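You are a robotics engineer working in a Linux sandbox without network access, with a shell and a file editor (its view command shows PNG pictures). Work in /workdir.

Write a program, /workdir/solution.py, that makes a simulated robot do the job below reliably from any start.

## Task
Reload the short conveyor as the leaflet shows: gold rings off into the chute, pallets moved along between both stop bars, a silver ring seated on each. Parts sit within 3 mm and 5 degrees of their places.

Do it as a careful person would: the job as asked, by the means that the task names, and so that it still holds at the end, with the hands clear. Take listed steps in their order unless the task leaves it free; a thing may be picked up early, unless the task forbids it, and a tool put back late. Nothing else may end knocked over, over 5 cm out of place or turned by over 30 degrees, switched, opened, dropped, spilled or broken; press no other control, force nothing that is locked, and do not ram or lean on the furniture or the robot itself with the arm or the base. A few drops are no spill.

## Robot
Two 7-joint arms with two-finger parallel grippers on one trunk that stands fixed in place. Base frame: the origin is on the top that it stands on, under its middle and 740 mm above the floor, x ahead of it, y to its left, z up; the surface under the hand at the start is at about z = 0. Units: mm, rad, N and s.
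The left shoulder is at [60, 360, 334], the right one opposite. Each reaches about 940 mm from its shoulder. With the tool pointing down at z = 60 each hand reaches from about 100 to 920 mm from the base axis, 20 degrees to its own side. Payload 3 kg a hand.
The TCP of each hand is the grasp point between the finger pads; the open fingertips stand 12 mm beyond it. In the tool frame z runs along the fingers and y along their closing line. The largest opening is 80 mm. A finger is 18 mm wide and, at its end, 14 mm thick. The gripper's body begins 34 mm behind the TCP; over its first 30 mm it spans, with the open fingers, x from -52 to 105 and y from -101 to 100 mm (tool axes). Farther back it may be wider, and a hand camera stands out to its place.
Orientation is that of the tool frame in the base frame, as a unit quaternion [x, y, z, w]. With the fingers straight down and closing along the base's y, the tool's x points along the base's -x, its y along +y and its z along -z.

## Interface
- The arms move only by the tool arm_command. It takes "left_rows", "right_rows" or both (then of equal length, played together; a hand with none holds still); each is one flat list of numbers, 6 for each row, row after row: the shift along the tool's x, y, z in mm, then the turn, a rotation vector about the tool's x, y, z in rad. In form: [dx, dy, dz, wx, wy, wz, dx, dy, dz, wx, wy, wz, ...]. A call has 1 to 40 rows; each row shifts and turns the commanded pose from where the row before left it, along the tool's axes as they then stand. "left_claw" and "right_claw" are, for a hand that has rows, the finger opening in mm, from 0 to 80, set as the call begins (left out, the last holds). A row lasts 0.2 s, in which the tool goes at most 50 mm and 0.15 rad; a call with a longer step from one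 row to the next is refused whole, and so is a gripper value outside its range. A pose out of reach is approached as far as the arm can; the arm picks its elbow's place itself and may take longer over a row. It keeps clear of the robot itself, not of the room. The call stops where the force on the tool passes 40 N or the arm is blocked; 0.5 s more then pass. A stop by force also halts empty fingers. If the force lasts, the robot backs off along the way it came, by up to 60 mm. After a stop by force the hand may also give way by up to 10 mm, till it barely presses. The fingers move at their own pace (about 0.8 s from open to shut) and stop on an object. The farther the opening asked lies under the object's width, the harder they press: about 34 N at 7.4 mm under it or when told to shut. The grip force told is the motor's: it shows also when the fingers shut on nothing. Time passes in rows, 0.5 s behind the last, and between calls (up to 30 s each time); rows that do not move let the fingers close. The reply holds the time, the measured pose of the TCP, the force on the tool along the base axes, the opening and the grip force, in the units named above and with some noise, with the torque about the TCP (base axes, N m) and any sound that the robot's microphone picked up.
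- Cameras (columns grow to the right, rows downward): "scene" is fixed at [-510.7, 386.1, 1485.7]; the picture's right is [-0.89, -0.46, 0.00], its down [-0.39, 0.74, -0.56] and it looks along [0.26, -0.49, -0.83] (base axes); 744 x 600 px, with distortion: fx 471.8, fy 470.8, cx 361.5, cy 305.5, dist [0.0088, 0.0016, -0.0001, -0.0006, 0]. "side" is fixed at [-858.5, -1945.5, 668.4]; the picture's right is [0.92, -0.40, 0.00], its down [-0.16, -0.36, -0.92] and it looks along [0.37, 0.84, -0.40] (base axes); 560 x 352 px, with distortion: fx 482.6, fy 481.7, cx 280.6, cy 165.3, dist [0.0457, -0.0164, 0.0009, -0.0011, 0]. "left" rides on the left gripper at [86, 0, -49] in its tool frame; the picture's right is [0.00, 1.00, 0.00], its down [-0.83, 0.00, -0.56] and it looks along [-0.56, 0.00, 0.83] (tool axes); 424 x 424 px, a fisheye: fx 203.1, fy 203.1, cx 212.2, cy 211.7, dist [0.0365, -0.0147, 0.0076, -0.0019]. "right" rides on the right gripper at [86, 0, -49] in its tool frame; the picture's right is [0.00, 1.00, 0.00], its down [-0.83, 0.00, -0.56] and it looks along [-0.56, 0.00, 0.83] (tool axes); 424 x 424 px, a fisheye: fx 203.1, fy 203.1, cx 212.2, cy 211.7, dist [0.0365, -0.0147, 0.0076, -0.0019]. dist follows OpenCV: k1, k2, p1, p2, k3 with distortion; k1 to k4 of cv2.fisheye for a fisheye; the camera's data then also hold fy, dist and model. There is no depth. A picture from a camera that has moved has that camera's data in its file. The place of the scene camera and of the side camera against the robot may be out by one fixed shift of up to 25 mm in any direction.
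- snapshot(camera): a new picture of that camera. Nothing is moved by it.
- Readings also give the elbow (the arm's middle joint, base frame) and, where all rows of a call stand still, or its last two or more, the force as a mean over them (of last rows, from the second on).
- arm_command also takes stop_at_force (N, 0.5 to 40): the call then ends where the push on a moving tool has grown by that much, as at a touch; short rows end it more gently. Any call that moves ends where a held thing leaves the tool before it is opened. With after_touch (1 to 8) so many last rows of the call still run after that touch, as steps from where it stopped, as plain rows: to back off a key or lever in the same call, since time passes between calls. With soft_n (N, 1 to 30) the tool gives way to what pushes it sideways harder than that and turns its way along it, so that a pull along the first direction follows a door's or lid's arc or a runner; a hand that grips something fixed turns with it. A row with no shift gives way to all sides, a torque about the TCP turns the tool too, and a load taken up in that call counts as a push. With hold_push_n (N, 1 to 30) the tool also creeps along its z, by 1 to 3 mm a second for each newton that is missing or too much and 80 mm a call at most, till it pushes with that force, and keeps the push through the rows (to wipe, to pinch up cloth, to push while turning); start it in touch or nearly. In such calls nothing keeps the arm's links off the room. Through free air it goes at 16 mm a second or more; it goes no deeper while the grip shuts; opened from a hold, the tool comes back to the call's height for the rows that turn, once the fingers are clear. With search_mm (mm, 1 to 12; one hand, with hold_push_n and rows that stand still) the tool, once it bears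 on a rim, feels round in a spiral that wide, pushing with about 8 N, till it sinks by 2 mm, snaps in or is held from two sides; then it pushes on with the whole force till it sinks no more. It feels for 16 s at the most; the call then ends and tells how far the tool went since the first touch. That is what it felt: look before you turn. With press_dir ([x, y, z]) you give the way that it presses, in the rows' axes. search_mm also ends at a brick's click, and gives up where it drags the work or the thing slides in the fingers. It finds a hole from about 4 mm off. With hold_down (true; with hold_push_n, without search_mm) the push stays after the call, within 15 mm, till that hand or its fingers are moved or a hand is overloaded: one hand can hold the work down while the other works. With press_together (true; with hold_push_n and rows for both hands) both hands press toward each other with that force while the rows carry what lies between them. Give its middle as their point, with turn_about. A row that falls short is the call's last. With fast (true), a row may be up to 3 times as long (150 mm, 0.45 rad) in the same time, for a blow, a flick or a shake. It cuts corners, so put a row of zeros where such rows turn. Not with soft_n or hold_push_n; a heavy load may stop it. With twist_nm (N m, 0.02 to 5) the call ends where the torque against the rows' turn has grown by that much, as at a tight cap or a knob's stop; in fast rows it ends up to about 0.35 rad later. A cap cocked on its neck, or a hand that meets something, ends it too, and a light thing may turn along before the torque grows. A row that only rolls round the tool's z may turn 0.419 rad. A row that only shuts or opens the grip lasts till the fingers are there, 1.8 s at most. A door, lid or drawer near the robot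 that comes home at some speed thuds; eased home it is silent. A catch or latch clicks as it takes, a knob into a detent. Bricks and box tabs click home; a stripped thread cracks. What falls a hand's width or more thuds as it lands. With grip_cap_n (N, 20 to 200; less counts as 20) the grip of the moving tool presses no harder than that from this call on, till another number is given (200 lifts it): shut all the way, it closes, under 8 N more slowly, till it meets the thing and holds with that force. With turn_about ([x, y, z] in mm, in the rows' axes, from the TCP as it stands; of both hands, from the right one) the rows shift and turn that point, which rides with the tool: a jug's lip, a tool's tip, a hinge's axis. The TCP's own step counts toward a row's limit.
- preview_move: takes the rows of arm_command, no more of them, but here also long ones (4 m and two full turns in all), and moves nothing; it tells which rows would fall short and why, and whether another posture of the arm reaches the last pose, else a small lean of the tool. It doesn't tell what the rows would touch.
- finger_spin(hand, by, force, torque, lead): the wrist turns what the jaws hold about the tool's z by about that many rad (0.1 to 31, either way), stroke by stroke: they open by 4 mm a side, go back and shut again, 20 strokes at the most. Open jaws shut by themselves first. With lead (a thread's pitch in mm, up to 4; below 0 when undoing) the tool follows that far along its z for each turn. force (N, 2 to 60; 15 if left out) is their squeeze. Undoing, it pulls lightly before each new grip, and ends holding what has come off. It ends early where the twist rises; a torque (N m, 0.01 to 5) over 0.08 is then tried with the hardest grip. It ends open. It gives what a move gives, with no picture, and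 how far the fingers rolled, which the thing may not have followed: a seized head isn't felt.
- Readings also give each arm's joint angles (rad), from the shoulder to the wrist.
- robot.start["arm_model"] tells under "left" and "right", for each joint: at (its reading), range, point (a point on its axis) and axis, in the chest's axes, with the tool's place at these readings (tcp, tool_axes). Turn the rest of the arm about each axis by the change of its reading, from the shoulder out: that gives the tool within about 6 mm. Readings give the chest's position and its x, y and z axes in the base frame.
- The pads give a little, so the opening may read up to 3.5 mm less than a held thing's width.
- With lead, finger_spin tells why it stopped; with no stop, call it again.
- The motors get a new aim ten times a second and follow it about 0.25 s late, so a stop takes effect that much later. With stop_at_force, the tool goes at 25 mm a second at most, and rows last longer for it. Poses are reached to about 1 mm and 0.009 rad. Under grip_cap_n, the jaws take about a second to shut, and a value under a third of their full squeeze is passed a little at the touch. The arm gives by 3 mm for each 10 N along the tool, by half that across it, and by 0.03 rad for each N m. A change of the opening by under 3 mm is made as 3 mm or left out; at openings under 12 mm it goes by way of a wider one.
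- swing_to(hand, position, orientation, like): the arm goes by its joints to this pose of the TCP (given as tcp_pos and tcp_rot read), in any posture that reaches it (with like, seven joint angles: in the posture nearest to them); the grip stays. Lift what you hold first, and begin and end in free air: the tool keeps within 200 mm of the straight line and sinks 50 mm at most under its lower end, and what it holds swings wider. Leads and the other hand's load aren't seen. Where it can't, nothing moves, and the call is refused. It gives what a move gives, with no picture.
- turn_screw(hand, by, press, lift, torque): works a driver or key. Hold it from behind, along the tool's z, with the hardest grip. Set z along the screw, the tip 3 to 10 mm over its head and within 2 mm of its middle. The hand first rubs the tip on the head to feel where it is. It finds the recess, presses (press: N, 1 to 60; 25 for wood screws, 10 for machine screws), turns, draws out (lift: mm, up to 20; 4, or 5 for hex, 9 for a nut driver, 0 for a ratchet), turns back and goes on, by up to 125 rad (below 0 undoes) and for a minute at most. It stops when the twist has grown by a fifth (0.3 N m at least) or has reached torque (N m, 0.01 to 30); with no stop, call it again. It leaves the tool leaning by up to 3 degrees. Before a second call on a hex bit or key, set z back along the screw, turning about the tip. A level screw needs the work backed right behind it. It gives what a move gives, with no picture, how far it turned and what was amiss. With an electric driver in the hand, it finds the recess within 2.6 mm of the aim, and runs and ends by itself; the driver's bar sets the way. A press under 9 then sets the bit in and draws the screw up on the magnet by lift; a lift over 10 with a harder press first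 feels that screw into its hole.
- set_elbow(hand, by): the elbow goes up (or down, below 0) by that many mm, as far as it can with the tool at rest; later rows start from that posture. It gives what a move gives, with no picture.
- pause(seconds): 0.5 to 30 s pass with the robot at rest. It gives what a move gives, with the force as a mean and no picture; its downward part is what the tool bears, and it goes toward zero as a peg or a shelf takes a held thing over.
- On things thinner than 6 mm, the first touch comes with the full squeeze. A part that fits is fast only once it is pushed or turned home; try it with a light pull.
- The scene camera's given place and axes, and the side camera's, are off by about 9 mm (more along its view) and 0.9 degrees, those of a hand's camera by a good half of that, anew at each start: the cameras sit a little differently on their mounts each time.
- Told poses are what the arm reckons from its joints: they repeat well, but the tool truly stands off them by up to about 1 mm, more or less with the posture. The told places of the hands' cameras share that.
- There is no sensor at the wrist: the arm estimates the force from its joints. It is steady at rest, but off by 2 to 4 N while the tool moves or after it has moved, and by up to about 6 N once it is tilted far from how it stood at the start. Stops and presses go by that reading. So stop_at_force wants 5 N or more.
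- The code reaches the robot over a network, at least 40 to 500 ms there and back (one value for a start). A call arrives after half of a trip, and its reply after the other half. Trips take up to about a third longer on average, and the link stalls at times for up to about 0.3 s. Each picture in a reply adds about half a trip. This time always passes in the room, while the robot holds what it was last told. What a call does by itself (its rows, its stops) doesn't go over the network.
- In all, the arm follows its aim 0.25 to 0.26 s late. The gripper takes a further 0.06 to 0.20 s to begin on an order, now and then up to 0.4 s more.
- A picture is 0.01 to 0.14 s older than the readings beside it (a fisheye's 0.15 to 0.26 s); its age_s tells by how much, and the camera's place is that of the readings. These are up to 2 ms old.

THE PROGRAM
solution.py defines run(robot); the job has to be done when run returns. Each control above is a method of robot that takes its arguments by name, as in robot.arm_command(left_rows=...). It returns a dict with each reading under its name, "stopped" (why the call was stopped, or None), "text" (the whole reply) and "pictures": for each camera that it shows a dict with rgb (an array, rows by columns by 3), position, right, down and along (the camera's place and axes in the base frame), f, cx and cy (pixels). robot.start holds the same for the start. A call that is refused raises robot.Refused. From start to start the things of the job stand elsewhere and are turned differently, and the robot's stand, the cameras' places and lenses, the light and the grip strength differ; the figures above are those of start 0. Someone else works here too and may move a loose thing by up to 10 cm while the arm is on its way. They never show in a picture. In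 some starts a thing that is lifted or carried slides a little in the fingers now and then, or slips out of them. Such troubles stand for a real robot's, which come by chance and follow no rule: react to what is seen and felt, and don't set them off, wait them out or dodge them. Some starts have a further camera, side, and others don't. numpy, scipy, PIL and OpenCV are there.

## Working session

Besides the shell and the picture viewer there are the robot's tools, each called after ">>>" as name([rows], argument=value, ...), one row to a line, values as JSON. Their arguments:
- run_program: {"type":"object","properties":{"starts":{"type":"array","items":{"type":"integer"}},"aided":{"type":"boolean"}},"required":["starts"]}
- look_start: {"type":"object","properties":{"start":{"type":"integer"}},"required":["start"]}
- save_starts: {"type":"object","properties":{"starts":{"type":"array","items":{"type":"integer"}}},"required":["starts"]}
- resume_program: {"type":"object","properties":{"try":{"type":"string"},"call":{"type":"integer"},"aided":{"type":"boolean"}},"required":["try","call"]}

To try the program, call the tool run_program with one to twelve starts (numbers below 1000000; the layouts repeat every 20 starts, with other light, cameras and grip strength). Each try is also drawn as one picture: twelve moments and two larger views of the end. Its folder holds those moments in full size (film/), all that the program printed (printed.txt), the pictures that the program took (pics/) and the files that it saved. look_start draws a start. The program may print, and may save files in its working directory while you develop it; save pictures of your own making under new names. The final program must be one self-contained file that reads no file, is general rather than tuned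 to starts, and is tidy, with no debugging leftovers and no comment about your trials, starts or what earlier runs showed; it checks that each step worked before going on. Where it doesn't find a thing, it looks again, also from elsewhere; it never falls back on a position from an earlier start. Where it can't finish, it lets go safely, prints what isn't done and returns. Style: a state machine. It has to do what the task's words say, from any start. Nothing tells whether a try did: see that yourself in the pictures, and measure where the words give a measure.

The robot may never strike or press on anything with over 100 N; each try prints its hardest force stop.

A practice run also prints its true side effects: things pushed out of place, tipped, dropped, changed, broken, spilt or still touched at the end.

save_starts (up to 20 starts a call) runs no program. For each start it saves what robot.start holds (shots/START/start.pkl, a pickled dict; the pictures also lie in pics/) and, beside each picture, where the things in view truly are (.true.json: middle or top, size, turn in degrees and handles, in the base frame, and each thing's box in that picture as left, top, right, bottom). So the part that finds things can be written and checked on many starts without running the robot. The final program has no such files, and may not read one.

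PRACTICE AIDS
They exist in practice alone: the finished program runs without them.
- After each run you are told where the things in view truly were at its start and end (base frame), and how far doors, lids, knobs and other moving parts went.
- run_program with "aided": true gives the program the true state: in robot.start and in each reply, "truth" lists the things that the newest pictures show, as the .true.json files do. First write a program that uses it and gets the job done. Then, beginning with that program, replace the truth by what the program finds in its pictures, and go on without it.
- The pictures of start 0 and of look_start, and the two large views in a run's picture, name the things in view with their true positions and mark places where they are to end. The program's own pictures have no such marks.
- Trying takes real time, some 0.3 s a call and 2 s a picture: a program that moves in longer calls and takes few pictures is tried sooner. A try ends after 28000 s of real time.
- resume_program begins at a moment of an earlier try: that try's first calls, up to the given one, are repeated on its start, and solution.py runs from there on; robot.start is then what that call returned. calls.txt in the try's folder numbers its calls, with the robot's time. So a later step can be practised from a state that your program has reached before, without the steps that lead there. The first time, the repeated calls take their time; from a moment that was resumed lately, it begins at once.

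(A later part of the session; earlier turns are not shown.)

```bash
cd /workdir && cat src/d_job.py
```

```text
# ---------------------------------------------------------------------------
# The job
# ---------------------------------------------------------------------------
GRIP_DEPTH = {"gold": 13.5, "silver": 13.5, "red": 17.0, "yellow": 13.0, "pallet": 10.0}
LEAST_DEPTH = 6.0       # of the fingertips under a part's top
HOVER = 34.0            # a part is lined up this far over its place
CARRY_FOOT_Z = PEG_Z + 12       # the lowest point of a carried part
END_OFFSET = 25.0       # a bar that is to stand on its end is held this far from its middle
SEARCH_SPOTS = {"left": [(40, 240), (150, 330), (130, 130), (-40, 330), (-40, 120), (60, 0)],
                "right": [(130, -130), (130, -300), (150, 40), (0, -60), (0, -220), (0, -380), (60, 160)]}
BENCH_Y = {"gold": -120.0, "red": -120.0, "yellow": 115.0, "silver": 115.0}     # free deck, to turn a fallen part on
TRAY_X = 155.0          # about where the tray lies beside the conveyor
MOST_TRIES = 15


@dataclass
class Step:
    name: str
    kind: str
    side: str
    place: tuple            # of the part's top, in the conveyor's frame
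    yaw: float = 0.0        # of the hand at that place
    pallet: int = None      # the pallet that has to stand in its place for this step
    tolerance: float = 3.0
    done: bool = False
    tries: int = 0


def leaflet():
    """The steps in their order."""
    return [
        *[Step(f"gold ring {k + 1} into the chute", "gold", "left",
               (CHUTE_TOP[0], y, CHUTE_FLOOR_Z + RING_HEIGHT), yaw=-90, tolerance=1.4) for k, y in enumerate(CHUTE_Y)],
        Step("red stop bar into its holes", "red", "right", (0, HOLE_Y["red"], DECK_Z + BAR_HEIGHT)),
        Step("pallets along the conveyor", "pallet", "left", (0, PALLET_Y[-1] + 4, PLATE_Z), tolerance=12),
        *[Step(f"pallet {k + 1} into its place", "pallet", "right", (0, y, PLATE_Z), tolerance=1.0)
          for k, y in enumerate(PALLET_Y)],
        Step("yellow stop bar into its holes", "yellow", "right", (0, HOLE_Y["yellow"], DECK_Z + BAR_HEIGHT), pallet=2),
        *[Step(f"silver ring onto pallet {k + 1}", "silver", "right", (0, y, BOSS_Z + RING_HEIGHT), pallet=k)
          for k, y in enumerate(PALLET_Y)],
    ]


class State(Enum):
    SURVEY = auto()         # find the conveyor
    CALIBRATE = auto()      # both cameras, on its holes
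    FIND_CHUTE = auto()
    CHECK = auto()          # is the present step done?
    FIND = auto()           # the part for it
    GRASP = auto()
    DRAG = auto()           # a part clear of what hems it in
    SLIDE = auto()          # a pallet
    TURN_UP = auto()        # a bar that has fallen over
    TOPPLE = auto()         # a ring that stands on its edge
    FLIP = auto()           # a ring that has fallen on its face
    CARRY = auto()
    SEAT = auto()
    PUT_BACK = auto()
    RECOVER = auto()        # after a slip or a blocked move
    FINISH = auto()
    END = auto()


class Reload:
    def __init__(self, robot):
        readings = dict(robot.start)
        self.arms = {side: Arm(robot, side, readings) for side in ("left", "right")}
        self.arm = self.arms["right"]
        self.chute = None           # the conveyor's frame as measured at the chute
        self.steps, self.index = leaflet(), 0
        self.disturbed = False      # whether anything was handled in this round of the steps
        self.rounds = self.mishaps = 0
        self.hint = None            # where the wanted part was last known to be
        self.part = self.view = None    # the wanted part and its close-up picture
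        self.blocks = []            # what is seen to stand near it
        self.felt = []              # what the fingers have met near it
        self.origin = None          # where it was taken from
        self.in_hand = None         # its pose in the tool frame while it is held
        self.misses = 0             # how often it has failed to go in since it was taken
        self.goal = None            # its pose to be
        self.shift = None           # the way that a pallet has to go
        self.drift = np.zeros(3)    # how far beside their aim the rings come to lie in the chute
        self.just_seated = False

    def run(self):
        state = State.SURVEY
        while state is not State.END:
            try:
                state = getattr(self, state.name.lower())()
            except Slipped:
                print(f"{self.step.name}: the part slipped out")
                self.in_hand, self.hint, state = None, self.arm.tool.pos, State.RECOVER
            except Blocked as trouble:
                print(f"{state.name.lower()}: {trouble}")
                self.mishaps += 1
                state = State.END if state is State.FINISH else State.RECOVER
                if self.mishaps > MOST_TRIES and state is State.RECOVER:
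                    state = State.FINISH
        left = [step.name for step in self.steps if not step.done]
        print("Not done: " + "; ".join(left) if left else "The conveyor is reloaded.")

    # -- helpers ------------------------------------------------------------

    @property
    def step(self):
        return self.steps[self.index]

    def use(self, side):
        """Make one arm the working one, with the other out of its way."""
        if side != self.arm.side:
            self.arm.park()
            self.arm = self.arms[side]
        return self.arm

    def place_of(self, step):
        frame = self.chute if step.kind == "gold" else self.arms[step.side].belt
        return frame @ Pose(step.place, yawed(step.yaw))

    def bench(self, on_rail, height):
        """A place over a stretch of the conveyor's deck that is free during the present step."""
        return self.arm.belt @ Pose([PIN_X - 2 if on_rail else 8, BENCH_Y[self.step.kind], DECK_Z + height])

    def pallet_in(self, view, number):
        """The pallet that a picture shows at or near one of the three places, or None."""
        belt = self.arm.belt
        return nearest(find_pallets(view, belt), belt.apply([0, PALLET_Y[number], 0]), 30)

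    def go_back_to_pallets(self):
        self.index = next(k for k, step in enumerate(self.steps) if step.kind == "pallet")
        self.hint = None
        return State.CHECK

    def loose_parts(self, view, half, finder):
        """The parts for the present step in a picture, without those that are in their places."""
        step, belt = self.step, self.arm.belt
        parts = finder(view, step.kind, belt, half)
        for other in self.steps:
            if other.done and other.kind == step.kind != "pallet":
                placed = nearest(parts, self.place_of(other).pos, 12)
                parts = [part for part in parts if part is not placed]
        return [part for part in parts if np.all(np.abs(belt.local(part.pose.pos)[:2] - (25, 15)) < (235, 465))]

    def blocks_in(self, view, but):
        """What the hand must clear near a part: the fixed things, the placed parts and those in the picture."""
        belt = self.arm.belt
        others = find_rings(view, but.pose.pos, 130) + find_pallets(view, belt)
        others += [bar for colour in HOLE_Y for bar in find_bars(view, colour, but.pose.pos, 130, least=0.3)]
        others += [Part(step.kind, self.place_of(step)) for step in self.steps
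                   if step.done and not step.kind == but.kind == "pallet"]
        others = [other for other in others
                  if other.kind != but.kind or np.linalg.norm(other.pose.pos - but.pose.pos) > 15]
        return fixed_blocks(belt) + [block for other in others for block in part_blocks(other)]

    def held_part(self, view):
        """Measure the held part afresh, as it may have slid in the fingers; returns its pose."""
        if self.arm.opening < self.part.width - 6:
            raise Slipped
        pose, slides = view.tool @ self.in_hand, [-4 * UP, -8 * UP]
        if not self.part.is_ring:
            slides += [way * pose.rot[:, 0] for way in (-6, -12, -18, -24, 6)]
        seen = self.part.at(pose).refitted([view], slides)
        if seen:    # sideways the grasp tells better than the picture, unless they differ plainly
            differ = np.linalg.norm((seen.pose.pos - pose.pos)[:2]) > (5 if self.part.is_ring else 2)
            pose = Pose(seen.pose.pos, pose.rot) if differ else pose.at_height(seen.pose.pos[2])
        self.in_hand = view.tool.inverse() @ pose
        return pose

    def tool_for(self, pose):
        """The tool pose that brings the held part to `pose`."""
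        return pose @ self.in_hand.inverse()

    def lift(self):
        """Raise the held part to the height at which it is carried, which is returned."""
        height, pose = CARRY_FOOT_Z + self.part.height, self.arm.tool @ self.in_hand
        if pose.pos[2] < height:
            self.arm.move(self.tool_for(pose.at_height(height)), 8)
        return height

    def let_go(self, gap=13):
        self.in_hand = None
        self.arm.grip(min(self.arm.opening + gap, 80))
        self.arm.rise()

    # -- finding the cell ---------------------------------------------------

    def survey(self):
        for side in ("left", "right"):
            arm = self.arms[side]
            arm.rise(340)
            arm.move(arm.parking.at_height(340))
        self.arms["left"].park()
        arm, views = self.arm, []
        for x, y in ((410, -180), (410, -330), (410, -30), (500, -180), (340, -180)):
            arm.move(hand([x, y, 260]), opening=80)
            views.append(arm.look())
            arm.belt = find_conveyor(views)
            if arm.belt:
                return State.CALIBRATE
        print("The conveyor was not found.")
        return State.FINISH

    def calibrate(self):
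        middle = np.mean(list(HOLE_Y.values()))
        yellow, red = HOLE_Y["yellow"], HOLE_Y["red"]
        plans = {   # y on the conveyor, distance, yaw, lean
            "right": [(red, 170, 0, LEAN), (middle, 200, -50, LEAN), (middle, 200, 0, LEAN), (middle, 200, 50, LEAN),
                      (middle, 260, 0, 14), (middle, 200, 0, 42), (yellow, 170, 0, LEAN)],
            "left": [(yellow + 110, 190, 0, LEAN), (yellow + 40, 190, -60, LEAN), (yellow, 170, 0, LEAN),
                     (yellow, 190, 45, LEAN), (yellow, 260, 0, 14), (yellow - 70, 190, 0, 42)]}
        slacks = {"right": (30, 30, 0.7, 5), "left": (1.5, 1.5, 0.7, 0.03)}
        belt = self.arms["right"].belt
        for side, plan in plans.items():
            arm, views, result = self.use(side), [], None
            for extra in (0, 35):
                for y, distance, yaw, lean in plan:
                    goal = hand_viewing(belt.apply([0, y, DECK_Z]), distance + extra, belt.yaw + yaw, lean)
                    goal = goal.at_height(max(goal.pos[2], CRUISE_Z + 10))
                    if arm.reaches(goal):
                        arm.travel(goal, opening=80)
                        views.append(arm.look())
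                result = calibrate(views, belt, slacks[side])
                if result:
                    break
            if not result:
                print(f"The {side} camera could not be calibrated.")
                return State.FINISH
            arm.mount, arm.belt = result
            belt = arm.belt
        return State.FIND_CHUTE

    def find_chute(self):
        arm, middle = self.use("left"), Pose(CHUTE_TOP)
        for y, distance in ((CHUTE_Y[0], 150), (CHUTE_Y[1], 150), (CHUTE_Y[0], 200)):
            view = arm.look_at(arm.belt.apply([CHUTE_TOP[0], y, CHUTE_TOP[2]]), arm.belt.yaw - 90, distance)
            pose, agreement = fit([view], CHUTE, arm.belt @ middle, (3, 3, 0.3, 0.01, 0.01, 0.1))
            if agreement > 0.5:
                self.chute = pose @ middle.inverse()
                return State.CHECK
        print("The chute was not found.")
        return State.FINISH

    # -- the steps ----------------------------------------------------------

    def check(self):
        step = self.step
        arm = self.use(step.side)
        self.goal = self.place_of(step)
        view = arm.look_at(self.goal.pos, self.goal.yaw)
        pallet = self.pallet_in(view, step.pallet) if step.kind == "silver" else None
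        if pallet:
            self.goal.pos[:2] = pallet.pose.pos[:2]
        tolerance = max(step.tolerance, min(step.tolerance + (1.0 if step.done else 0.25 * step.tries), 2.4))
        step.done = False
        part = nearest(self.loose_parts(view, 90, find_parts), self.goal.pos, 52)
        if part:
            miss = self.goal.local(part.pose.pos)
            askew = 0.0 if part.is_ring else abs(wrap(part.pose.yaw - self.goal.yaw, 180))
            step.done = np.linalg.norm(miss[:2]) < tolerance and abs(miss[2]) < 4.5 and askew < 4
            self.hint = part.pose.pos
            if self.just_seated and step.kind == "gold" and np.linalg.norm(miss) < 5:
                self.drift[:2] += 0.7 * (part.pose.pos - self.goal.pos)[:2]
        self.just_seated = False
        if step.done:
            return self.advance()
        step.tries += 1
        return State.FIND if step.tries <= MOST_TRIES else State.FINISH

    def advance(self):
        """On to the next step; after a round in which things were handled, all are checked again."""
        self.hint, self.felt, self.index = None, [], self.index + 1
        if self.index < len(self.steps):
            return State.CHECK
        self.index, self.rounds = 0, self.rounds + 1
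        again, self.disturbed = self.disturbed and self.rounds < 4, False
        return State.CHECK if again else State.FINISH

    def find(self):
        arm, step = self.arm, self.step
        spots, first = [arm.belt.apply([x, y, 40]) for x, y in SEARCH_SPOTS[arm.side]], self.goal.pos
        if step.kind == "pallet" and step.side == "left":   # the last pallet, which pushes the others
            spots, first = [arm.belt.apply([0, y, 40]) for y in (250, 140, 30)], arm.belt.apply([0, 400, 0])
        elif step.kind == "pallet":
            return State.GRASP if self.hint is not None and self.close_up(self.hint) else self.go_back_to_pallets()
        elif self.hint is not None:
            spots, first = [np.r_[self.hint[:2], 40], *spots], self.hint
        finders = [spot_parts, spot_standing_rings] if step.kind in RINGS else [spot_parts]
        if self.misses > 1:     # a standing ring may be what was in the way
            finders.reverse()
        for finder, spot in product(finders, spots):
            if not arm.reaches(hand_viewing(spot, 270, arm.belt.yaw)):
                continue
            parts = self.loose_parts(arm.look_at(spot, arm.belt.yaw, 270), 230, finder)
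            for part in sorted(parts, key=lambda part: np.linalg.norm((part.pose.pos - first)[:2])):
                if self.close_up(part.pose.pos, finder):
                    return State.TOPPLE if self.part.stands else State.GRASP
        print(f"{step.name}: the part was not found")
        return State.FINISH

    def close_up(self, place, finder=spot_parts):
        """Look at the wanted part near `place` from above and from two sides; tells whether it is there."""
        arm = self.arm
        for _ in range(3):
            self.view = arm.look_at(np.r_[place[:2], min(place[2], 110)], arm.belt.yaw)
            self.part = nearest(self.loose_parts(self.view, 100, finder), place, 50)
            if self.part is None:
                return False
            if np.linalg.norm((self.part.pose.pos - place)[:2]) < 12:
                break
            place = self.part.pose.pos
        if self.part.kind != "pallet":
            views, across = [self.view], self.part.pose.rot[:, 1]
            for shift in (70, -70):
                beside = self.view.tool.shifted(shift * across)
                if arm.reaches(beside):
                    arm.move(beside)
                    views.append(arm.look())
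            self.part = resolve(views, self.part)
        return self.part is not None

    def holds(self, part, gaps=(14, 7)):
        """The holds on a part that leave room for the hand, best first, as (part, tool pose, opening).

        The part's frame is turned the way of the hand that takes it.
        """
        turns = range(0, 360, 15) if part.is_ring else (0,) if part.kind == "pallet" else (0, 180)
        offsets = (0, 25, -25, 38, -38) if part.roll and not part.is_ring else (0,)
        top = PEG_Z - PLATE_Z if part.kind == "pallet" else 0.0
        depth, options = min(GRIP_DEPTH[part.kind], part.height - 3), []
        for angle, offset, lean, gap in product(turns, offsets, (LEAN, 10, -10, 42), gaps):
            turned = part.at(part.pose.turned(angle))
            tool = turned.pose @ hand_at_depth(depth - top, offset, lean)
            lack = lack_of_room(tool, part.width, part.width + gap, self.blocks + self.felt)
            if depth - lack >= LEAST_DEPTH:
                cost = (max(lack - 1.5, 0) + abs(wrap(turned.pose.yaw - self.arm.belt.yaw, 360)) / 60
                        + 5 * abs(tool.rot[2, 1]) + (offset / 25) ** 2 + abs(LEAN - lean) / 10 + (14 - gap) / 3)
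                options.append((cost, turned, tool.raised(lack), part.width + gap))
        return [option[1:] for option in sorted(options, key=lambda option: option[0])]

    def within_reach(self, tool):
        return self.arm.reaches(tool.at_height(max(tool.pos[2] + 45, CRUISE_Z)), tool)

    def take(self, part, tool, opening, views=()):
        """Come from above, look once more and shut the fingers on the part; tells whether they hold it."""
        arm, hold = self.arm, part.pose.inverse() @ tool
        above = tool.raised(45)
        arm.travel(above.at_height(max(above.pos[2], CRUISE_Z)), opening)
        if above.pos[2] < CRUISE_Z:
            arm.move(above, CAREFUL)
        view = arm.look()
        seen = part.refitted([view])
        if seen is None or np.linalg.norm(seen.pose.pos - part.pose.pos) > 7:
            return False
        self.part = part.refitted([*views, view]) or seen
        tool, self.disturbed = self.part.pose @ hold, True
        arm.settle(tool.at_height(above.pos[2]))
        if not arm.eases_to(tool):
            self.felt += finger_blocks(arm.tool, opening)
            return False
        arm.settle(tool.at_height(arm.tool.pos[2]))
        arm.grip(0)
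        if not part.width - 5 < arm.opening < part.width + 4:
            return False
        self.origin, self.in_hand = self.part.pose, arm.tool.inverse() @ self.part.pose
        self.in_hand.pos[1] = 0.0       # the fingers centre it
        self.misses = 0
        return True

    def grasp(self):
        part = self.part
        self.hint = part.pose.pos
        if part.kind == "pallet":
            ring = nearest(find_rings(self.view, part.pose.pos, 20), part.pose.pos, 10)
            self.goal = self.goal.at_height(part.pose.pos[2])
            self.shift = self.goal.pos - part.pose.pos
            part = ring or part
        self.blocks = self.blocks_in(self.view, part)
        if part.roll:
            self.goal = self.bench(part.is_ring, part.height)
            if np.linalg.norm(part.pose.pos - self.goal.pos) < 10:
                return State.FLIP if part.is_ring else State.TURN_UP
        hold = next((hold for hold in self.holds(part)[:12] if self.within_reach(hold[1])), None)
        if hold is None:
            return State.DRAG
        if not self.take(*hold, views=[self.view]):
            return State.RECOVER
        if self.step.kind == "pallet":
            self.in_hand = None
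            return State.SLIDE
        return State.CARRY

    def drag(self):
        """Press the shut fingers on the part and pull it to where there is more room for a grasp."""
        def crowding(way):
            moved = part.at(part.pose.shifted(way))
            return 0.0 if self.holds(moved, gaps=(22,)) else lack_of_room(moved.pose @ hand_at_depth(6), 0, 80, blocks)

        arm, part, blocks = self.arm, self.part, self.blocks
        ways = [distance * yawed(heading)[:, 0] for distance in (15, 28, 45) for heading in range(0, 360, 45)]
        ways = sorted((way for way in ways if is_clear(part, way, blocks)), key=crowding)
        tools = [Pose(part.pose.apply([offset, 0, 0]), yawed(yaw)) @ hand_at_depth(0, 0, lean) for offset, lean, yaw
                 in product((0,) if part.is_ring else (0, 25, -25, 48, -48), (0, LEAN, -15, 45), (0, 45, -45, 90, -90))]
        for way in ways:
            for tool in tools:
                lack = max(lack_of_room(pose.raised(2), 0, 0, blocks) for pose in (tool, tool.shifted(way)))
                if lack == 0 and self.within_reach(tool):
                    arm.travel(tool.at_height(max(tool.pos[2] + 20, CRUISE_Z)), opening=0)
                    arm.move(tool.raised(12), CAREFUL)
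                    arm.feel(tool.raised(-6), 6)
                    arm.press(arm.rows_to(arm.tool.shifted(way), 2))
                    arm.rise()
                    self.disturbed, self.hint, self.felt = True, part.pose.pos + way, []
                    return State.CHECK
        print(f"{self.step.name}: the part cannot be grasped where it lies")
        self.felt = []
        return State.CHECK

    def turn_up(self):
        """Roll a fallen bar a quarter turn: stand it on its end and take it again from another side."""
        arm, bar, hold = self.arm, self.part, hand_at_depth(12, END_OFFSET, 62)
        swing = 45 * (pin_side(self.view, bar) if bar.roll == 90 else 1)
        middle = self.bench(True, BAR_LENGTH / 2).pos
        heading, past_pins = arm.heading_to(middle), 70

        def on_end(part, side):
            return Pose(middle, yawed(heading + side) @ pitched(-90)) @ Pose([0, 0, part.outline.depth / 2])

        if not self.take(bar, bar.pose @ hold, bar.width + 14, views=[self.view]):
            return State.RECOVER
        arm.move(arm.tool.raised(90), 8)
        standing = self.tool_for(on_end(bar, -swing))
        arm.move(standing.raised(HOVER), 25)
        arm.feel(standing.raised(-3), 6)
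        self.hint = middle
        self.let_go(past_pins - bar.width)
        arm.move(arm.tool.raised(60), CAREFUL)
        arm.move(hand(arm.tool.pos, heading, 20))

        bar = Part(bar.kind, None, bar.roll - 90)
        bar.pose = on_end(bar, swing)
        arm.move((bar.pose @ hold).raised(60))
        if not self.take(bar, bar.pose @ hold, past_pins):
            return State.RECOVER
        arm.move(arm.tool.raised(40), 8)
        self.origin = self.bench(False, bar.height)
        self.goal = self.origin if bar.roll else self.place_of(self.step)
        arm.move(self.tool_for(self.origin.raised(90)), 25)
        return State.CARRY

    def topple(self):
        """Push over a ring that stands on its edge, toward the middle of the row that it is in."""
        arm, ring = self.arm, self.part.pose
        row = min((0, CHUTE_TOP[0] if self.part.kind == "gold" else TRAY_X),
                  key=lambda x: abs(x - arm.belt.local(ring.pos)[0]))
        way = min((ring.rot[:, 1], -ring.rot[:, 1]), key=lambda way: abs(row - arm.belt.local(ring.pos + way)[0]))
        start = Pose(ring.pos - 34 * way + RING_WIDTH / 2 * UP, arm.belt.rot) @ hand_at_depth(9)
        arm.travel(start.at_height(CRUISE_Z + 20), opening=0)
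        if arm.eases_to(start):
            arm.feel(start.shifted(45 * way), 8)
        self.disturbed, self.hint, self.misses = True, ring.pos + 35 * way, 0
        return State.CHECK

    def flip(self):
        """Turn a ring over in two stages; between them it stands on its edge inside the eased fingers."""
        arm, ring = self.arm, self.part
        ring = ring.at(Pose(ring.pose.pos, yawed(arm.heading_to(ring.pose.pos) / 2)))
        if not self.take(ring, ring.pose @ hand_at_depth(18, -5, -20), ring.width + 14, views=[self.view]):
            return State.RECOVER
        base = self.part.pose.raised(-RING_HEIGHT)
        self.hint = base.pos
        self.tip_over(base, RING_WIDTH, RING_HEIGHT, 80)
        arm.move(base @ hand([-5, 0, RING_WIDTH / 2 + 2], 0, -24), SLOW)
        arm.grip(0)
        if arm.opening < RING_WIDTH - 5:
            return State.RECOVER
        self.tip_over(base, RING_HEIGHT, RING_WIDTH, 72)
        arm.move(base @ hand(90 * UP), CAREFUL)
        return State.CHECK

    def tip_over(self, base, length, height, degrees):
        """Turn the held ring in the air and set it back on `base`, so that it settles on its next side."""
        arm = self.arm
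        edge, new_edge = base @ Pose([length / 2, 0, 0]), base @ Pose([-height / 2, 0, 0], pitched(degrees))
        down = new_edge @ edge.inverse() @ arm.tool
        arm.move(arm.tool.raised(35), 8)
        arm.move(down.raised(15), CAREFUL)
        arm.feel(down.raised(-1), 6)
        self.in_hand = None
        arm.grip(RING_WIDTH + 7)

    def slide(self):
        arm = self.arm
        end = arm.tool.shifted(self.shift)
        if np.linalg.norm(self.shift) > 40:
            arm.move(end.shifted(-25 * unit(self.shift)), CAREFUL)
        if arm.feel(end, 20) < 3:
            arm.settle(end)
        self.let_go()
        return State.CHECK

    def carry(self):
        arm, step = self.arm, self.step
        over = self.goal.at_height(self.lift())
        if step.pallet is not None and not self.part.roll:
            arm.move(self.tool_for(over @ Pose([80, 0, 0])), 25)
            view = arm.look()
            self.held_part(view)
            pallet = self.pallet_in(view, step.pallet)
            if pallet is None or arm.belt.local(pallet.pose.pos)[1] > PALLET_Y[step.pallet] + 3.5:
                return State.PUT_BACK
            if step.kind == "silver":
                self.goal.pos[:2] = over.pos[:2] = pallet.pose.pos[:2]
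        elif step.kind == "red" and over.local(arm.tool.pos)[0] > 70:   # along the deck, not over the tray
            arm.move(self.tool_for(over @ Pose([0, max(over.local(arm.tool.pos)[1] - 70, 0), 0])), 25)
        arm.move(self.tool_for(over), 25)
        return State.SEAT

    def seat(self):
        aim = self.goal.shifted(-self.drift) if self.step.kind == "gold" else self.goal
        if not self.set_down(aim):
            self.misses += 1
            return State.CARRY if self.misses < 2 else State.PUT_BACK
        self.hint, self.just_seated = self.goal.pos, True
        self.let_go()
        return State.CHECK

    def set_down(self, goal):
        """Lower the held part from above into `goal`; tells whether it went in."""
        arm, width = self.arm, self.part.width
        if not arm.eases_to(self.tool_for(goal.raised(HOVER))):
            return False
        view = arm.look()
        self.held_part(view)
        home = self.tool_for(goal)
        blocks = fixed_blocks(arm.belt) + [block for pallet in find_pallets(view, arm.belt)
                                           for block in part_blocks(pallet)]
        lack = lack_of_room(home, width, width + 13, blocks)
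        end = home.raised(min(lack, 6.0) if lack > 0 else -2.0)
        if not arm.eases_to(home.raised(HOVER - 12)):
            return False
        arm.settle(home.raised(HOVER - 12))
        if arm.feel(end, 8) < 3:
            return True
        for remedy in ({"soft_n": 2}, {"search_mm": 4}, None):
            if (self.held_part(arm.look()).pos - goal.pos)[2] < 6:
                return True
            if remedy:
                arm.press(np.zeros((12, 6)), **remedy)
        return False

    def put_back(self):
        """Return the held part to where it was taken from."""
        self.arm.move(self.tool_for(self.origin.at_height(self.lift())), 25)
        self.set_down(self.origin)
        self.let_go()
        self.step.tries += 1
        return State.CHECK if self.step.pallet is None else self.go_back_to_pallets()

    def recover(self):
        if self.in_hand is not None:
            return State.PUT_BACK
        if self.arm.readings[self.arm.side + "_finger_force"] > 5:
            self.let_go()
        self.arm.park()
        return State.SURVEY if self.chute is None else State.CHECK

    def finish(self):
        if self.in_hand is not None:
            self.arm.feel(self.arm.tool.at_height(15), 8)
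            self.let_go()
        self.arm.park()
        return State.END


def run(robot):
    Reload(robot).run()
```

```bash
cd /workdir && cat src/b_vision.py src/b_vision2.py
```

```text
# ---------------------------------------------------------------------------
# Pictures
# ---------------------------------------------------------------------------
class View:
    """One picture of a hand camera, with the hand's pose and opening at that time."""

    def __init__(self, picture, tool, opening, mount):
        self.picture, self.tool, self.opening = picture, tool, opening
        u, _, vt = np.linalg.svd(np.column_stack([picture[k] for k in ("right", "down", "along")]))
        self.told = Pose(picture["position"], u @ vt)
        self.remount(mount)
        r, g, b = np.moveaxis(np.asarray(picture["rgb"], np.float32), 2, 0)
        grey = (r + g + b) / 3
        self.channels = {"grey": grey, "light": np.log(grey + 8), "warmth": 2 * np.log(r + 8) - np.log(b + 8),
                         "red": r - g, "yellow": (r + g) / 2 - b}

    def remount(self, mount):
        """Apply the camera's mounting error: a shift and a turn in its own axes."""
        self.camera = self.told @ Pose(mount[:3], turn(mount[3:]))

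    def project(self, points):
        x, y, z = np.moveaxis(self.camera.local(points), -1, 0)
        pic, radius = self.picture, np.maximum(np.hypot(x, y), 1e-9)
        angle = np.arctan2(radius, z)
        scale = angle * np.polyval([*pic["dist"][::-1], 1.0], angle ** 2) / radius
        return np.stack([pic["cx"] + pic["f"] * x * scale, pic["cy"] + pic["fy"] * y * scale], -1)

    def sample(self, channel, points):
        """Values of a channel at a two-dimensional array of places in space."""
        return cv2.remap(self.channels[channel], self.project(points).astype(np.float32), None,
                         cv2.INTER_LINEAR, borderMode=cv2.BORDER_REPLICATE)

    def behind(self, place, z):
        """The place at height `z` that looks to be where `place` is."""
        eye = self.camera.pos
        return eye + (place - eye) * (z - eye[2]) / (place[2] - eye[2])

    def sees(self, points):
        """Which places lie in the picture and are not hidden by the hand."""
        pixels, size = self.project(points), np.array(self.channels["grey"].shape[::-1])
        seen = np.all((pixels > 2) & (pixels < size - 3), axis=-1)
        seen &= np.linalg.norm(pixels - size / 2, axis=-1) < 0.53 * size[0]
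        eye = self.tool.local(self.camera.pos)
        ray = self.tool.local(points) - eye
        for face in (9.0, -9.0):
            share = (face - eye[0]) / np.minimum(ray[..., 0], -1e-6)
            beside = np.abs(eye[1] + share * ray[..., 1]) - self.opening / 2
            z = eye[2] + share * ray[..., 2]
            finger = (beside > 0) & (z < 12) & (beside < np.where(z < -6, 28, 16))
            seen &= ~((share < 1) & (finger | (z < -31)))
        return seen


def grid(centre, half, step):
    """A level square of places round `centre`, indexed [x, y]."""
    line = np.arange(-half, half + step / 2, step)
    return centre + np.stack([*np.meshgrid(line, line, indexing="ij"), np.zeros((len(line),) * 2)], -1)


def radii(half, step):
    return np.linalg.norm(grid(np.zeros(3), half, step), axis=-1)


def peaks(score, least, apart):
    """Indices of a map's local maxima, best first."""
    found = np.argwhere((score >= least) & (score == maximum_filter(score, apart)))
    return sorted(map(tuple, found), key=lambda index: -score[index])


# ---------------------------------------------------------------------------
# Fitting outlines
# ---------------------------------------------------------------------------
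@dataclass
class Outline:
    """Points on a part's visible lines, in the part's frame."""
    points: np.ndarray
    outward: np.ndarray     # level directions across the lines
    split: int              # the points before and from this index must each agree with a picture
    channel: str
    band: float = 0.0       # half width of a bright band; 0 for an edge
    sign: float = 1.0       # 1: the edge is brighter inside, -1: darker inside, 0: either
    depth: float = 0.0      # height of the side face under an edge

    def placed(self, pose, view):
        """The points in space; where a side face shows, its foot is the outline."""
        points, outward = pose.apply(self.points), self.outward @ pose.rot.T
        facing = np.sum((view.camera.pos - points) * outward, axis=1) > 0
        return points - self.depth * facing[:, None] * pose.rot[:, 2], outward


class StandingOutline(Outline):
    """Of a ring on its edge, with y along its axis; the oblong is wrapped round the half that faces the camera."""

    def placed(self, pose, view):
        x, _, z = pose.local(view.camera.pos)
        radius, facing = RING_WIDTH / 2, pitched(np.degrees(np.arctan2(x, z)))
        angle = self.points[:, 0] / radius * np.arccos(min(radius / np.hypot(x, z), 1))
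        points = np.column_stack([radius * np.sin(angle), self.points[:, 1], radius * np.cos(angle)])
        return pose.apply(points @ facing.T), self.outward @ (pose.rot @ facing).T


def circles(all_radii, count):
    angle = np.linspace(0, 2 * np.pi, count, endpoint=False)
    outward = np.column_stack([np.cos(angle), np.sin(angle), 0 * angle])
    return np.vstack([r * outward for r in all_radii]), np.vstack([outward] * len(all_radii))


def sides(*specs):
    """Straight lines, each as (heading of its normal in degrees, distance, half length, points, z)."""
    points, outward = [], []
    for heading, distance, half, count, z in specs:
        normal, along, _ = yawed(heading).T
        points += [distance * normal + t * along + z * UP for t in np.linspace(-half, half, count)]
        outward += [normal] * count
    return np.array(points), np.array(outward)


def bar_outline(colour, on_side):
    width, height = (BAR_HEIGHT, BAR_WIDTH) if on_side else (BAR_WIDTH, BAR_HEIGHT)
    bevel = 0.2
    ends = [(heading, BAR_LENGTH / 2 - bevel, width / 2 - 3, 8, 0) for heading in (0, 180)]
    flanks = [(heading, width / 2 - bevel, BAR_LENGTH / 2 - 4, 28, 0) for heading in (90, 270)]
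    return Outline(*sides(*ends, *flanks), 16, colour, depth=height)


RINGS = {colour: Outline(*circles(bands, 48), 48, "light", band=2.5) for colour, bands in RING_BANDS.items()}
RING_BACK = Outline(*circles(RING_EDGES, 48), 48, "light", sign=0.0)
RING_ON_EDGE = StandingOutline(*sides(*[(heading, RING_WIDTH / 2, 8, 10, 0) for heading in (0, 180)],
                                      *[(heading, RING_HEIGHT / 2, 19, 20, 0) for heading in (90, 270)]),
                               20, "warmth", sign=0.0)
PALLET = Outline(*sides(*[(heading, PALLET_WIDTH / 2, 21, 12, 0) for heading in (0, 180)],
                        *[(heading, 55.15, 14, 12, 0) for heading in (45, 135, 225, 315)]),
                 24, "grey", sign=-1.0, depth=10.0)
CHUTE = Outline(*sides((90, CHUTE_HALF[1], 28, 16, 5), *[(heading, CHUTE_HALF[0], 95, 40, 0) for heading in (0, 180)]),
                16, "light", band=1.5)


def trace(view, outline, pose, reach):
    """Look across the outline for the real lines: the places found, and how strong they are."""
    step = 0.25
    points, outward = outline.placed(pose, view)
    blur = 0.8 * outline.band or np.linalg.norm(pose.pos - view.camera.pos) / 200
    margin = int(3 * blur / step)
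    offsets = step * np.arange(-int(reach / step) - margin, int(reach / step) + margin + 1)
    profile = view.sample(outline.channel, points[:, None] + offsets[:, None] * outward[:, None])
    order = 2 if outline.band else 1
    response = gaussian_filter1d(profile, blur / step, axis=1, order=order)
    response = -outline.sign * response if outline.sign else np.abs(response)
    response = response[:, margin:-margin] * (blur / step) ** order
    index, best = np.arange(len(points)), response[:, 1:-1].argmax(axis=1) + 1
    before, peak, after = (response[index, best + k] for k in (-1, 0, 1))
    shift = (before - after) / np.minimum(2 * (before + after - 2 * peak), -1e-9)
    found = points + (offsets[margin + best] + step * np.clip(shift, -1, 1))[:, None] * outward
    return points, outward, found, np.where(peak >= np.maximum(before, after), peak, 0.0)


def fit(views, outline, guess, slack, reaches=(4.0, 3.0, 2.0, 1.5, 1.5)):
    """Fit an outline to pictures, starting from `guess`.

    `slack` tells how far the guess may be off, along and about its own axes (mm and
    degrees).  Returns the pose and the share of the visible outline that agrees with it.
    """
    pose, agreement = guess, 0.0
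    axes = np.kron(np.eye(2), guess.rot)
    stiffness = axes / np.r_[slack[:3], np.radians(slack[3:])] ** 2 @ axes.T
    for reach in reaches:
        rows, errors, strengths, groups = [], [], [], []
        for view in views:
            points, outward, found, strength = trace(view, outline, pose, reach)
            normal = unit(np.cross(found - view.camera.pos, np.cross(outward, pose.rot[:, 2])))
            seen = view.sees(points)
            rows.append(np.hstack([normal, np.cross(points - pose.pos, normal)])[seen])
            errors.append(np.sum(normal * (found - points), axis=1)[seen])
            strengths.append(strength[seen])
            groups.append(np.flatnonzero(seen) < outline.split)
        rows, errors, strengths, groups = map(np.concatenate, (rows, errors, strengths, groups))
        if len(errors) < len(outline.points) / 3 or groups.all() or not groups.any():
            return guess, 0.0
        clear = strengths > max(*np.percentile(strengths, (70, 95)) * (0.25, 0.12), 1e-3)
        offset = np.r_[pose.pos - guess.pos, Rotation.from_matrix(pose.rot @ guess.rot.T).as_rotvec()]
        move = np.zeros(6)
        for width in (reach, reach / 2, reach / 4):
            weights = clear / (1 + ((errors - rows @ move) / width) ** 2) ** 2
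            move = np.linalg.solve(rows.T * weights @ rows + stiffness,
                                   rows.T * weights @ errors - stiffness @ offset)
        pose = Pose(pose.pos + move[:3], turn(move[3:]) @ pose.rot)
        agrees = clear & (np.abs(errors - rows @ move) < 0.9)
        agreement = np.percentile([agrees[groups].mean(), agrees[~groups].mean()], 20)
    return pose, agreement

# ---------------------------------------------------------------------------
# Finding the conveyor and calibrating a camera on it
# ---------------------------------------------------------------------------
HOLES = np.array([[x, y, HOLE_Z] for y in HOLE_Y.values() for x in (PIN_X, -PIN_X)])


def dark_spots(view, centre, half, step=1.0):
    """Round dark spots of a pin hole's size on an evenly bright ground, best first."""
    places = grid(centre, half, step)
    light = cv2.GaussianBlur(view.sample("light", places), None, 1.2 / step)
    collar = (np.abs(radii(9, step) - 8.5) < step / 2 + 0.1).astype(np.uint8)
    low, high = cv2.erode(light, collar), cv2.dilate(light, collar)
    score = (low - light - (high - low) / 2) * view.sees(places)
    return [places[index] for index in peaks(score, 0.3, int(10 / step))]


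def hole_pixel(view, guess):
    """Where in the picture the hole near `guess` lies, or None."""
    spots = dark_spots(view, guess, 16, 0.5)
    if not spots:
        return None
    centre, radius = spots[0], radii(9, 0.25)
    for _ in range(2):
        places = grid(centre, 9, 0.25)
        if not view.sees(places).all():
            return None
        grey = view.sample("grey", places)
        ground, depth = np.median(grey[(radius > 7) & (radius < 9)]), grey[radius < 2].mean()
        weight = np.clip(2 * (ground - grey) / max(ground - depth, 1.0) - 0.5, 1e-6, 1) * (radius < 7)
        centre = np.average(places, axis=(0, 1), weights=weight[..., None] * np.ones(3))
    return view.project(centre)


def find_conveyor(views):
    """The conveyor's frame from its four pin holes, or None."""
    spots = np.array([spot for view in views
                      for spot in dark_spots(view, view.camera.at_height(HOLE_Z).pos, 360)[:40]])
    best, least = None, 9.0
    for one in spots:
        for other in spots:
            gap = one - other
            if abs(np.linalg.norm(gap) - (HOLES[0, 1] - HOLES[2, 1])) > 30 or gap[1] < 2 * abs(gap[0]):
                continue
            rot = yawed(np.degrees(np.arctan2(-gap[0], gap[1])))
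            across = rot @ (HOLES[1] - HOLES[0])
            miss = max(np.linalg.norm(spots - hole - across, axis=1).min() for hole in (one, other))
            if miss < least:
                best, least = Pose((one + other - rot @ (HOLES[0] + HOLES[2])) / 2, rot), miss
    return best


def calibrate(views, belt, slack):
    """Fit the camera's mounting error and the conveyor's frame to the holes in `views`.

    `slack` tells how far `belt` may be off (x, y, z in mm, heading in degrees).
    Returns (mount, belt), or None where the pictures do not settle them.
    """
    def frame(x):
        return Pose(belt.pos + x[6:9], yawed(x[9]) @ belt.rot)

    def misses(x):
        for view in views:
            view.remount(x[:6])
        holes = frame(x).apply(HOLES)
        return np.concatenate([view.project(holes[k]) - pixel for view, k, pixel in sightings])

    x, spread = np.zeros(10), np.r_[[5.0] * 3, [0.007] * 3, slack]
    for _ in range(3):
        sightings = [(view, k, hole_pixel(view, hole)) for view in views
                     for k, hole in enumerate(frame(x).apply(HOLES))]
        sightings = [s for s in sightings if s[2] is not None]
        if len(sightings) < 10:
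            return None
        x = least_squares(lambda x: np.r_[misses(x) / 0.3, x / spread], x, x_scale=spread, loss="soft_l1").x
        typical = np.median(np.abs(misses(x)))
    return (x[:6], frame(x)) if typical < 0.4 else None


# ---------------------------------------------------------------------------
# Finding the parts
# ---------------------------------------------------------------------------
RING_LEVELS = (24, 48, 72, 92, 109, 122)    # heights at which pictures are searched for rings
STANDING_LEVELS = (31, 84)      # likewise for the middles of rings that stand on their edges
EDGE_STEP = 1.5


@dataclass
class Part:
    kind: str               # "gold", "silver", "red", "yellow" or "pallet"
    pose: Pose              # of the face that lies on top
    roll: int = 0           # in degrees: 90 for a part on its side, 180 for a part that is upside down

    @property
    def is_ring(self):
        return self.kind in RINGS

    @property
    def stands(self):
        """Whether it is a ring on its edge; the frame is then in its middle."""
        return self.is_ring and self.roll == 90

    @property
    def outline(self):
        if self.is_ring:
            return {0: RINGS[self.kind], 90: RING_ON_EDGE, 180: RING_BACK}[self.roll]
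        return PALLET if self.kind == "pallet" else bar_outline(self.kind, self.roll == 90)

    @property
    def width(self):
        """Of what the fingers take."""
        if self.kind in HOLE_Y:
            return BAR_HEIGHT if self.roll == 90 else BAR_WIDTH
        return RING_WIDTH if self.is_ring else PEG_WIDTH

    @property
    def height(self):
        """From its top face down to its lowest point."""
        return RING_HEIGHT if self.is_ring else self.outline.depth + (0 if self.roll else PIN_LENGTH)

    def at(self, pose):
        return Part(self.kind, pose, self.roll)

    def fitted(self, views, shift, slope=0.01):
        """The part as pictures show it within about `shift` mm and `slope` degrees, and the agreement."""
        if self.is_ring and not self.stands:
            slack, reaches = (shift, shift, 3 * shift, slope, slope, 0.01), (4, 3, 2, 1.5, 1.5)
        else:
            rise = 1.5 if self.kind == "pallet" else 3 * shift
            slack, reaches = (shift, shift, rise, 0.01, slope, shift), (shift + 1, 0.7 * shift + 1, 3, 2, 1.5)
        pose, agreement = fit(views, self.outline, self.pose, slack, reaches)
        return self.at(pose), agreement

    def refitted(self, views, slides=()):
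        """The part as new pictures show it close to its last pose or to one of the slides from there, or None."""
        guesses = [self.pose] + [self.pose.shifted(slide) for slide in slides]
        part, agreement = best_of(self.at(guess).fitted(views, 3) for guess in guesses)
        return part if agreement > 0.4 else None


def best_of(fits):
    return max(fits, key=lambda result: result[1])


def ring_likeness(view, places, step):
    """Correlation of the picture with a level ring's face, at each place."""
    radius = radii(27, step)
    inside = ((radius > 12.4) & (radius < 27.6)).astype(np.float32)
    inside /= inside.sum()
    face = np.clip(np.abs(radius - 20.25) - 3.75, -1, 1)
    face -= np.sum(face * inside)
    kernel = (face * inside / np.sqrt(np.sum(face ** 2 * inside))).astype(np.float32)
    light = view.sample("light", places)
    light -= light.mean()
    variance = cv2.filter2D(light ** 2, -1, inside) - cv2.filter2D(light, -1, inside) ** 2
    return cv2.filter2D(light, -1, kernel) / np.sqrt(np.maximum(variance, 0) + 0.1 ** 2) * view.sees(places)


def ring_colour(view, place, face_radii):
    face = (place + circles(face_radii, 24)[0])[None]
    golden = np.percentile(view.sample("yellow", face) / (view.sample("grey", face) + 5), 70) > 0.35
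    return "gold" if golden else "silver"


def ring_at(view, place):
    """A level ring at `place`, of the colour that the picture shows there."""
    return Part(ring_colour(view, place, (14, 18, 22, 26)), Pose(place))


def distinct(view, matches):
    """Of matches that begin with a score and a place, the best along each line of sight."""
    kept = []
    for match in sorted(matches, key=lambda match: -match[0]):
        sight = unit(match[1] - view.camera.pos)
        if all(np.linalg.norm(np.cross(other[1] - view.camera.pos, sight)) > 20 for other in kept):
            kept.append(match)
    return kept


def find_rings(view, centre, half):
    """The level rings, face up, that a picture shows within `half` of `centre`."""
    step, matches = 1.5, []
    for z in RING_LEVELS:
        places = grid(np.r_[centre[:2], z], half + 30, step)
        score = ring_likeness(view, places, step)
        matches += [(score[index], places[index]) for index in peaks(score, 0.4, 15)]
    fits = [ring_at(view, place).fitted([view], 5) for _, place in distinct(view, matches)]
    return [ring for ring, agreement in fits if agreement > 0.6]


def edge_kernel(weight, normal):
    """A pattern of edges for `edge_matches`, from their weights and the headings of their normals."""
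    return np.float32([np.cos(2 * normal), np.sin(2 * normal)] * weight / weight.sum())


def edge_matches(view, channel, half, levels, kernels):
    """Places at these heights where a picture's edges run like one of the patterns: (score, place, pattern)."""
    matches = []
    for z in levels:
        places = grid(view.camera.at_height(z).pos, half + 30, EDGE_STEP)
        gx, gy = np.gradient(cv2.GaussianBlur(view.sample(channel, places), None, 0.7))
        edges = np.float32([gx ** 2 - gy ** 2, 2 * gx * gy] / (gx ** 2 + gy ** 2 + 0.04 ** 2) * view.sees(places))
        scores = np.array([sum(cv2.filter2D(e, -1, k) for e, k in zip(edges, kernel)) for kernel in kernels])
        score, pattern = scores.max(axis=0), scores.argmax(axis=0)
        matches += [(score[index], places[index], pattern[index]) for index in peaks(score, 0.5, 15)]
    return distinct(view, matches)


def spot_rings(view, half):
    """Roughly where a picture shows level or leaning rings, by the ellipses of their bores and rims."""
    x, y, _ = np.moveaxis(grid(np.zeros(3), 33, EDGE_STEP), -1, 0)
    kernels = []
    for tilt, heading in [(0, 0), *product((27, 40), range(0, 180, 30))]:
        axis, squash = np.exp(1j * np.radians(heading)), np.cos(np.radians(tilt))
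        spot = (x + 1j * y) / axis
        weight = sum(np.exp(-((np.hypot(spot.real / squash, spot.imag) - r) / 1.3) ** 2 / 2) / r for r in RING_EDGES)
        kernels.append(edge_kernel(weight, np.angle((spot.real / squash ** 2 + 1j * spot.imag) * axis)))
    return [ring_at(view, place) for _, place, _ in edge_matches(view, "light", half, RING_LEVELS, kernels)]


def spot_standing_rings(view, kind, belt, half):
    """Roughly where a picture shows rings of one colour that stand on their edges, as oblongs."""
    kernels, headings = [], range(0, 180, 15)
    for heading in headings:
        x, y, _ = np.moveaxis(np.abs(grid(np.zeros(3), 33, EDGE_STEP) @ yawed(heading)), -1, 0)
        ends = 2 * np.exp(-((x - RING_WIDTH / 2) / 1.5) ** 2 / 2) * (y < 8)
        flanks = np.exp(-((y - 12) / 1.5) ** 2 / 2) * (x < 25)
        kernels.append(edge_kernel(ends + flanks, np.radians(heading + 90 * (x < 25))))
    fits = [Part(kind, Pose(place, yawed(headings[pattern])), 90).fitted([view], 5)
            for _, place, pattern in edge_matches(view, "warmth", half, STANDING_LEVELS, kernels)
            if ring_colour(view, place, (3, 6, 9)) == kind and abs(belt.local(place)[0]) > SLATS_X]
    return [ring for ring, agreement in fits if agreement > 0.4]


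def is_plain(view, ring):
    """Whether the face of a ring that lies on top has no groove."""
    steps = np.arange(14.0, 26.5, 0.5)
    profile = view.sample("light", ring.pose.apply(circles(steps, 36)[0]).reshape(len(steps), 36, 3)).mean(axis=1)
    return np.std(profile - np.polyval(np.polyfit(steps, profile, 1), steps)) < 0.05


def spot_bars(view, colour, centre, half):
    """Roughly where a picture shows stop bars of one colour."""
    places = grid(np.r_[centre[:2], 50.0], half + BAR_LENGTH / 2, 1.0)
    share = {name: cv2.GaussianBlur(view.sample(name, places) / (view.sample("grey", places) + 10), None, 1)
             for name in ("red", "yellow")}
    is_red = share["red"] > np.maximum(0.5, share["yellow"])
    mask = is_red if colour == "red" else (share["yellow"] > 0.6) & ~is_red
    mask = cv2.morphologyEx((mask & view.sees(places)).astype(np.uint8), cv2.MORPH_OPEN, np.ones((5, 5), np.uint8))
    count, labels = cv2.connectedComponents(mask)
    bars = []
    for label in range(1, count):
        patch = places[labels == label]
        if len(patch) < 800:
            continue
        axis = np.linalg.eigh(np.cov(patch[:, :2].T))[1][:, 1]
        frame = Pose(patch.mean(axis=0), yawed(wrap(np.degrees(np.arctan2(axis[1], axis[0])), 180)))
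        low, high = np.percentile(frame.local(patch), (0.5, 99.5), axis=0)
        length, width, _ = high - low
        if length > 2 * width and width > 11:
            z = view.camera.pos[2] + (frame.pos - view.camera.pos)[2] * BAR_LENGTH / (length + 2)
            bars.append(Part(colour, Pose(view.behind(frame.apply((low + high) / 2), np.clip(z, 16, 110)), frame.rot)))
    return bars


def shows_pins(view, bar):
    """Whether the pins of a bar stand up from the face that lies on top."""
    patches = bar.pose.apply([grid([x, 0, 0], 1.5, 1).reshape(-1, 3) for x in (0, PIN_X, -PIN_X)])
    middle, *ends = np.mean(view.sample(bar.kind, patches) / (view.sample("grey", patches) + 10), axis=1)
    return min(ends) < 0.4 * middle


def pin_side(view, bar):
    """Which way along its y (1 or -1) the pins of a bar point that lies on an even ground."""
    def ribbing(side):
        patches = [bar.pose.apply(grid([x, side * (BAR_HEIGHT + PIN_LENGTH) / 2, -BAR_WIDTH / 2], 7, 0.5)[:, 8:-8])
                   for x in (PIN_X, -PIN_X)]
        return sum(view.sample("light", patch).mean(axis=1).std() for patch in patches)

    return max((1, -1), key=ribbing)


def find_bars(view, colour, centre, half, least=0.6):
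    """The level, upright stop bars of one colour that a picture shows."""
    fits = [bar.fitted([view], 7) for bar in spot_bars(view, colour, centre, half)]
    return [bar for bar, agreement in fits if agreement > least and not shows_pins(view, bar)]


def find_pallets(view, belt):
    """The pallets that a picture shows on the conveyor, in the order of their y."""
    track = np.arange(-345.0, 346.0, 2.0)
    contrast = []
    for y in track:
        points, outward = PALLET.placed(belt @ Pose([0, y, PLATE_Z]), view)
        inner, outer = view.sample("light", np.stack([points - 5 * outward, points + 5 * outward]))
        seen = view.sees(points)
        contrast.append(np.percentile((outer - inner)[seen], 40) if seen.mean() > 0.5 else 0.0)
    pallets = []
    for index in find_peaks(np.r_[0, gaussian_filter1d(contrast, 1.5), 0], height=0.3, distance=45)[0]:
        guess = belt @ Pose([0, track[index - 1], PLATE_Z])
        pose, agreement = fit([view], PALLET, guess, (3, 5, 1.5, 0.01, 0.01, 3), (6, 4, 2, 1.5))
        if agreement > 0.45:
            pallets.append(Part("pallet", pose.at_height(guess.pos[2])))
    return pallets


def find_parts(view, kind, belt, half):
    """The level, upright parts of one kind that a picture shows within `half` of the place under the camera."""
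    if kind == "pallet":
        return find_pallets(view, belt)
    if kind in HOLE_Y:
        return find_bars(view, kind, view.camera.pos, half)
    return [ring for ring in find_rings(view, view.camera.pos, half) if ring.kind == kind]


def spot_parts(view, kind, belt, half):
    """Likewise, but in any attitude and only roughly placed."""
    if kind in HOLE_Y:
        return spot_bars(view, kind, view.camera.pos, half)
    pallets = find_pallets(view, belt)
    if kind == "pallet":
        return pallets
    rings = find_rings(view, view.camera.pos, half)
    known = [ring.pose.pos for ring in rings] + [pallet.pose.at_height(BOSS_Z).pos for pallet in pallets]
    rings += [ring for ring in spot_rings(view, half)
              if all(np.linalg.norm(view.behind(ring.pose.pos, place[2]) - place) > 15 for place in known)]
    return [ring for ring in rings if ring.kind == kind]


def resolve(views, rough):
    """The attitude and place of a spotted ring or bar from several pictures, or None."""
    def best(roll):
        if rough.is_ring:
            slopes = [np.eye(3)] + [yawed(heading) @ pitched(30) @ yawed(-heading) for heading in range(0, 360, 60)]
        else:
            slopes = [rough.pose.rot @ pitched(slope) for slope in (0, -25, 25)]
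        guesses = [Pose(views[0].behind(rough.pose.pos, z), rot) for z in range(18, 125, 12) for rot in slopes]
        return best_of(Part(rough.kind, guess, roll).fitted(views, 9, 20) for guess in guesses)

    if rough.stands:
        part, agreement = rough.fitted(views, 5)
        return part if agreement > 0.5 else None
    if rough.is_ring:
        part, agreement = best(180)
        if agreement < 0.5 or not is_plain(views[0], part):
            part, agreement = best(0)
    else:
        part, agreement = best_of((best(0), best(90)))
        if not part.roll and shows_pins(views[0], part):
            part.roll = 180
    if part.pose.tilt < (6 if part.is_ring else 3):
        part, agreement = part.at(Pose(part.pose.pos, yawed(part.pose.yaw))).fitted(views, 3)
    return part if agreement > 0.4 else None


def nearest(parts, place, within):
    """The part nearest to a place as seen from above, if it lies within that distance."""
    distances = [np.linalg.norm((part.pose.pos - place)[:2]) for part in parts]
    return parts[int(np.argmin(distances))] if parts and min(distances) < within else None
```

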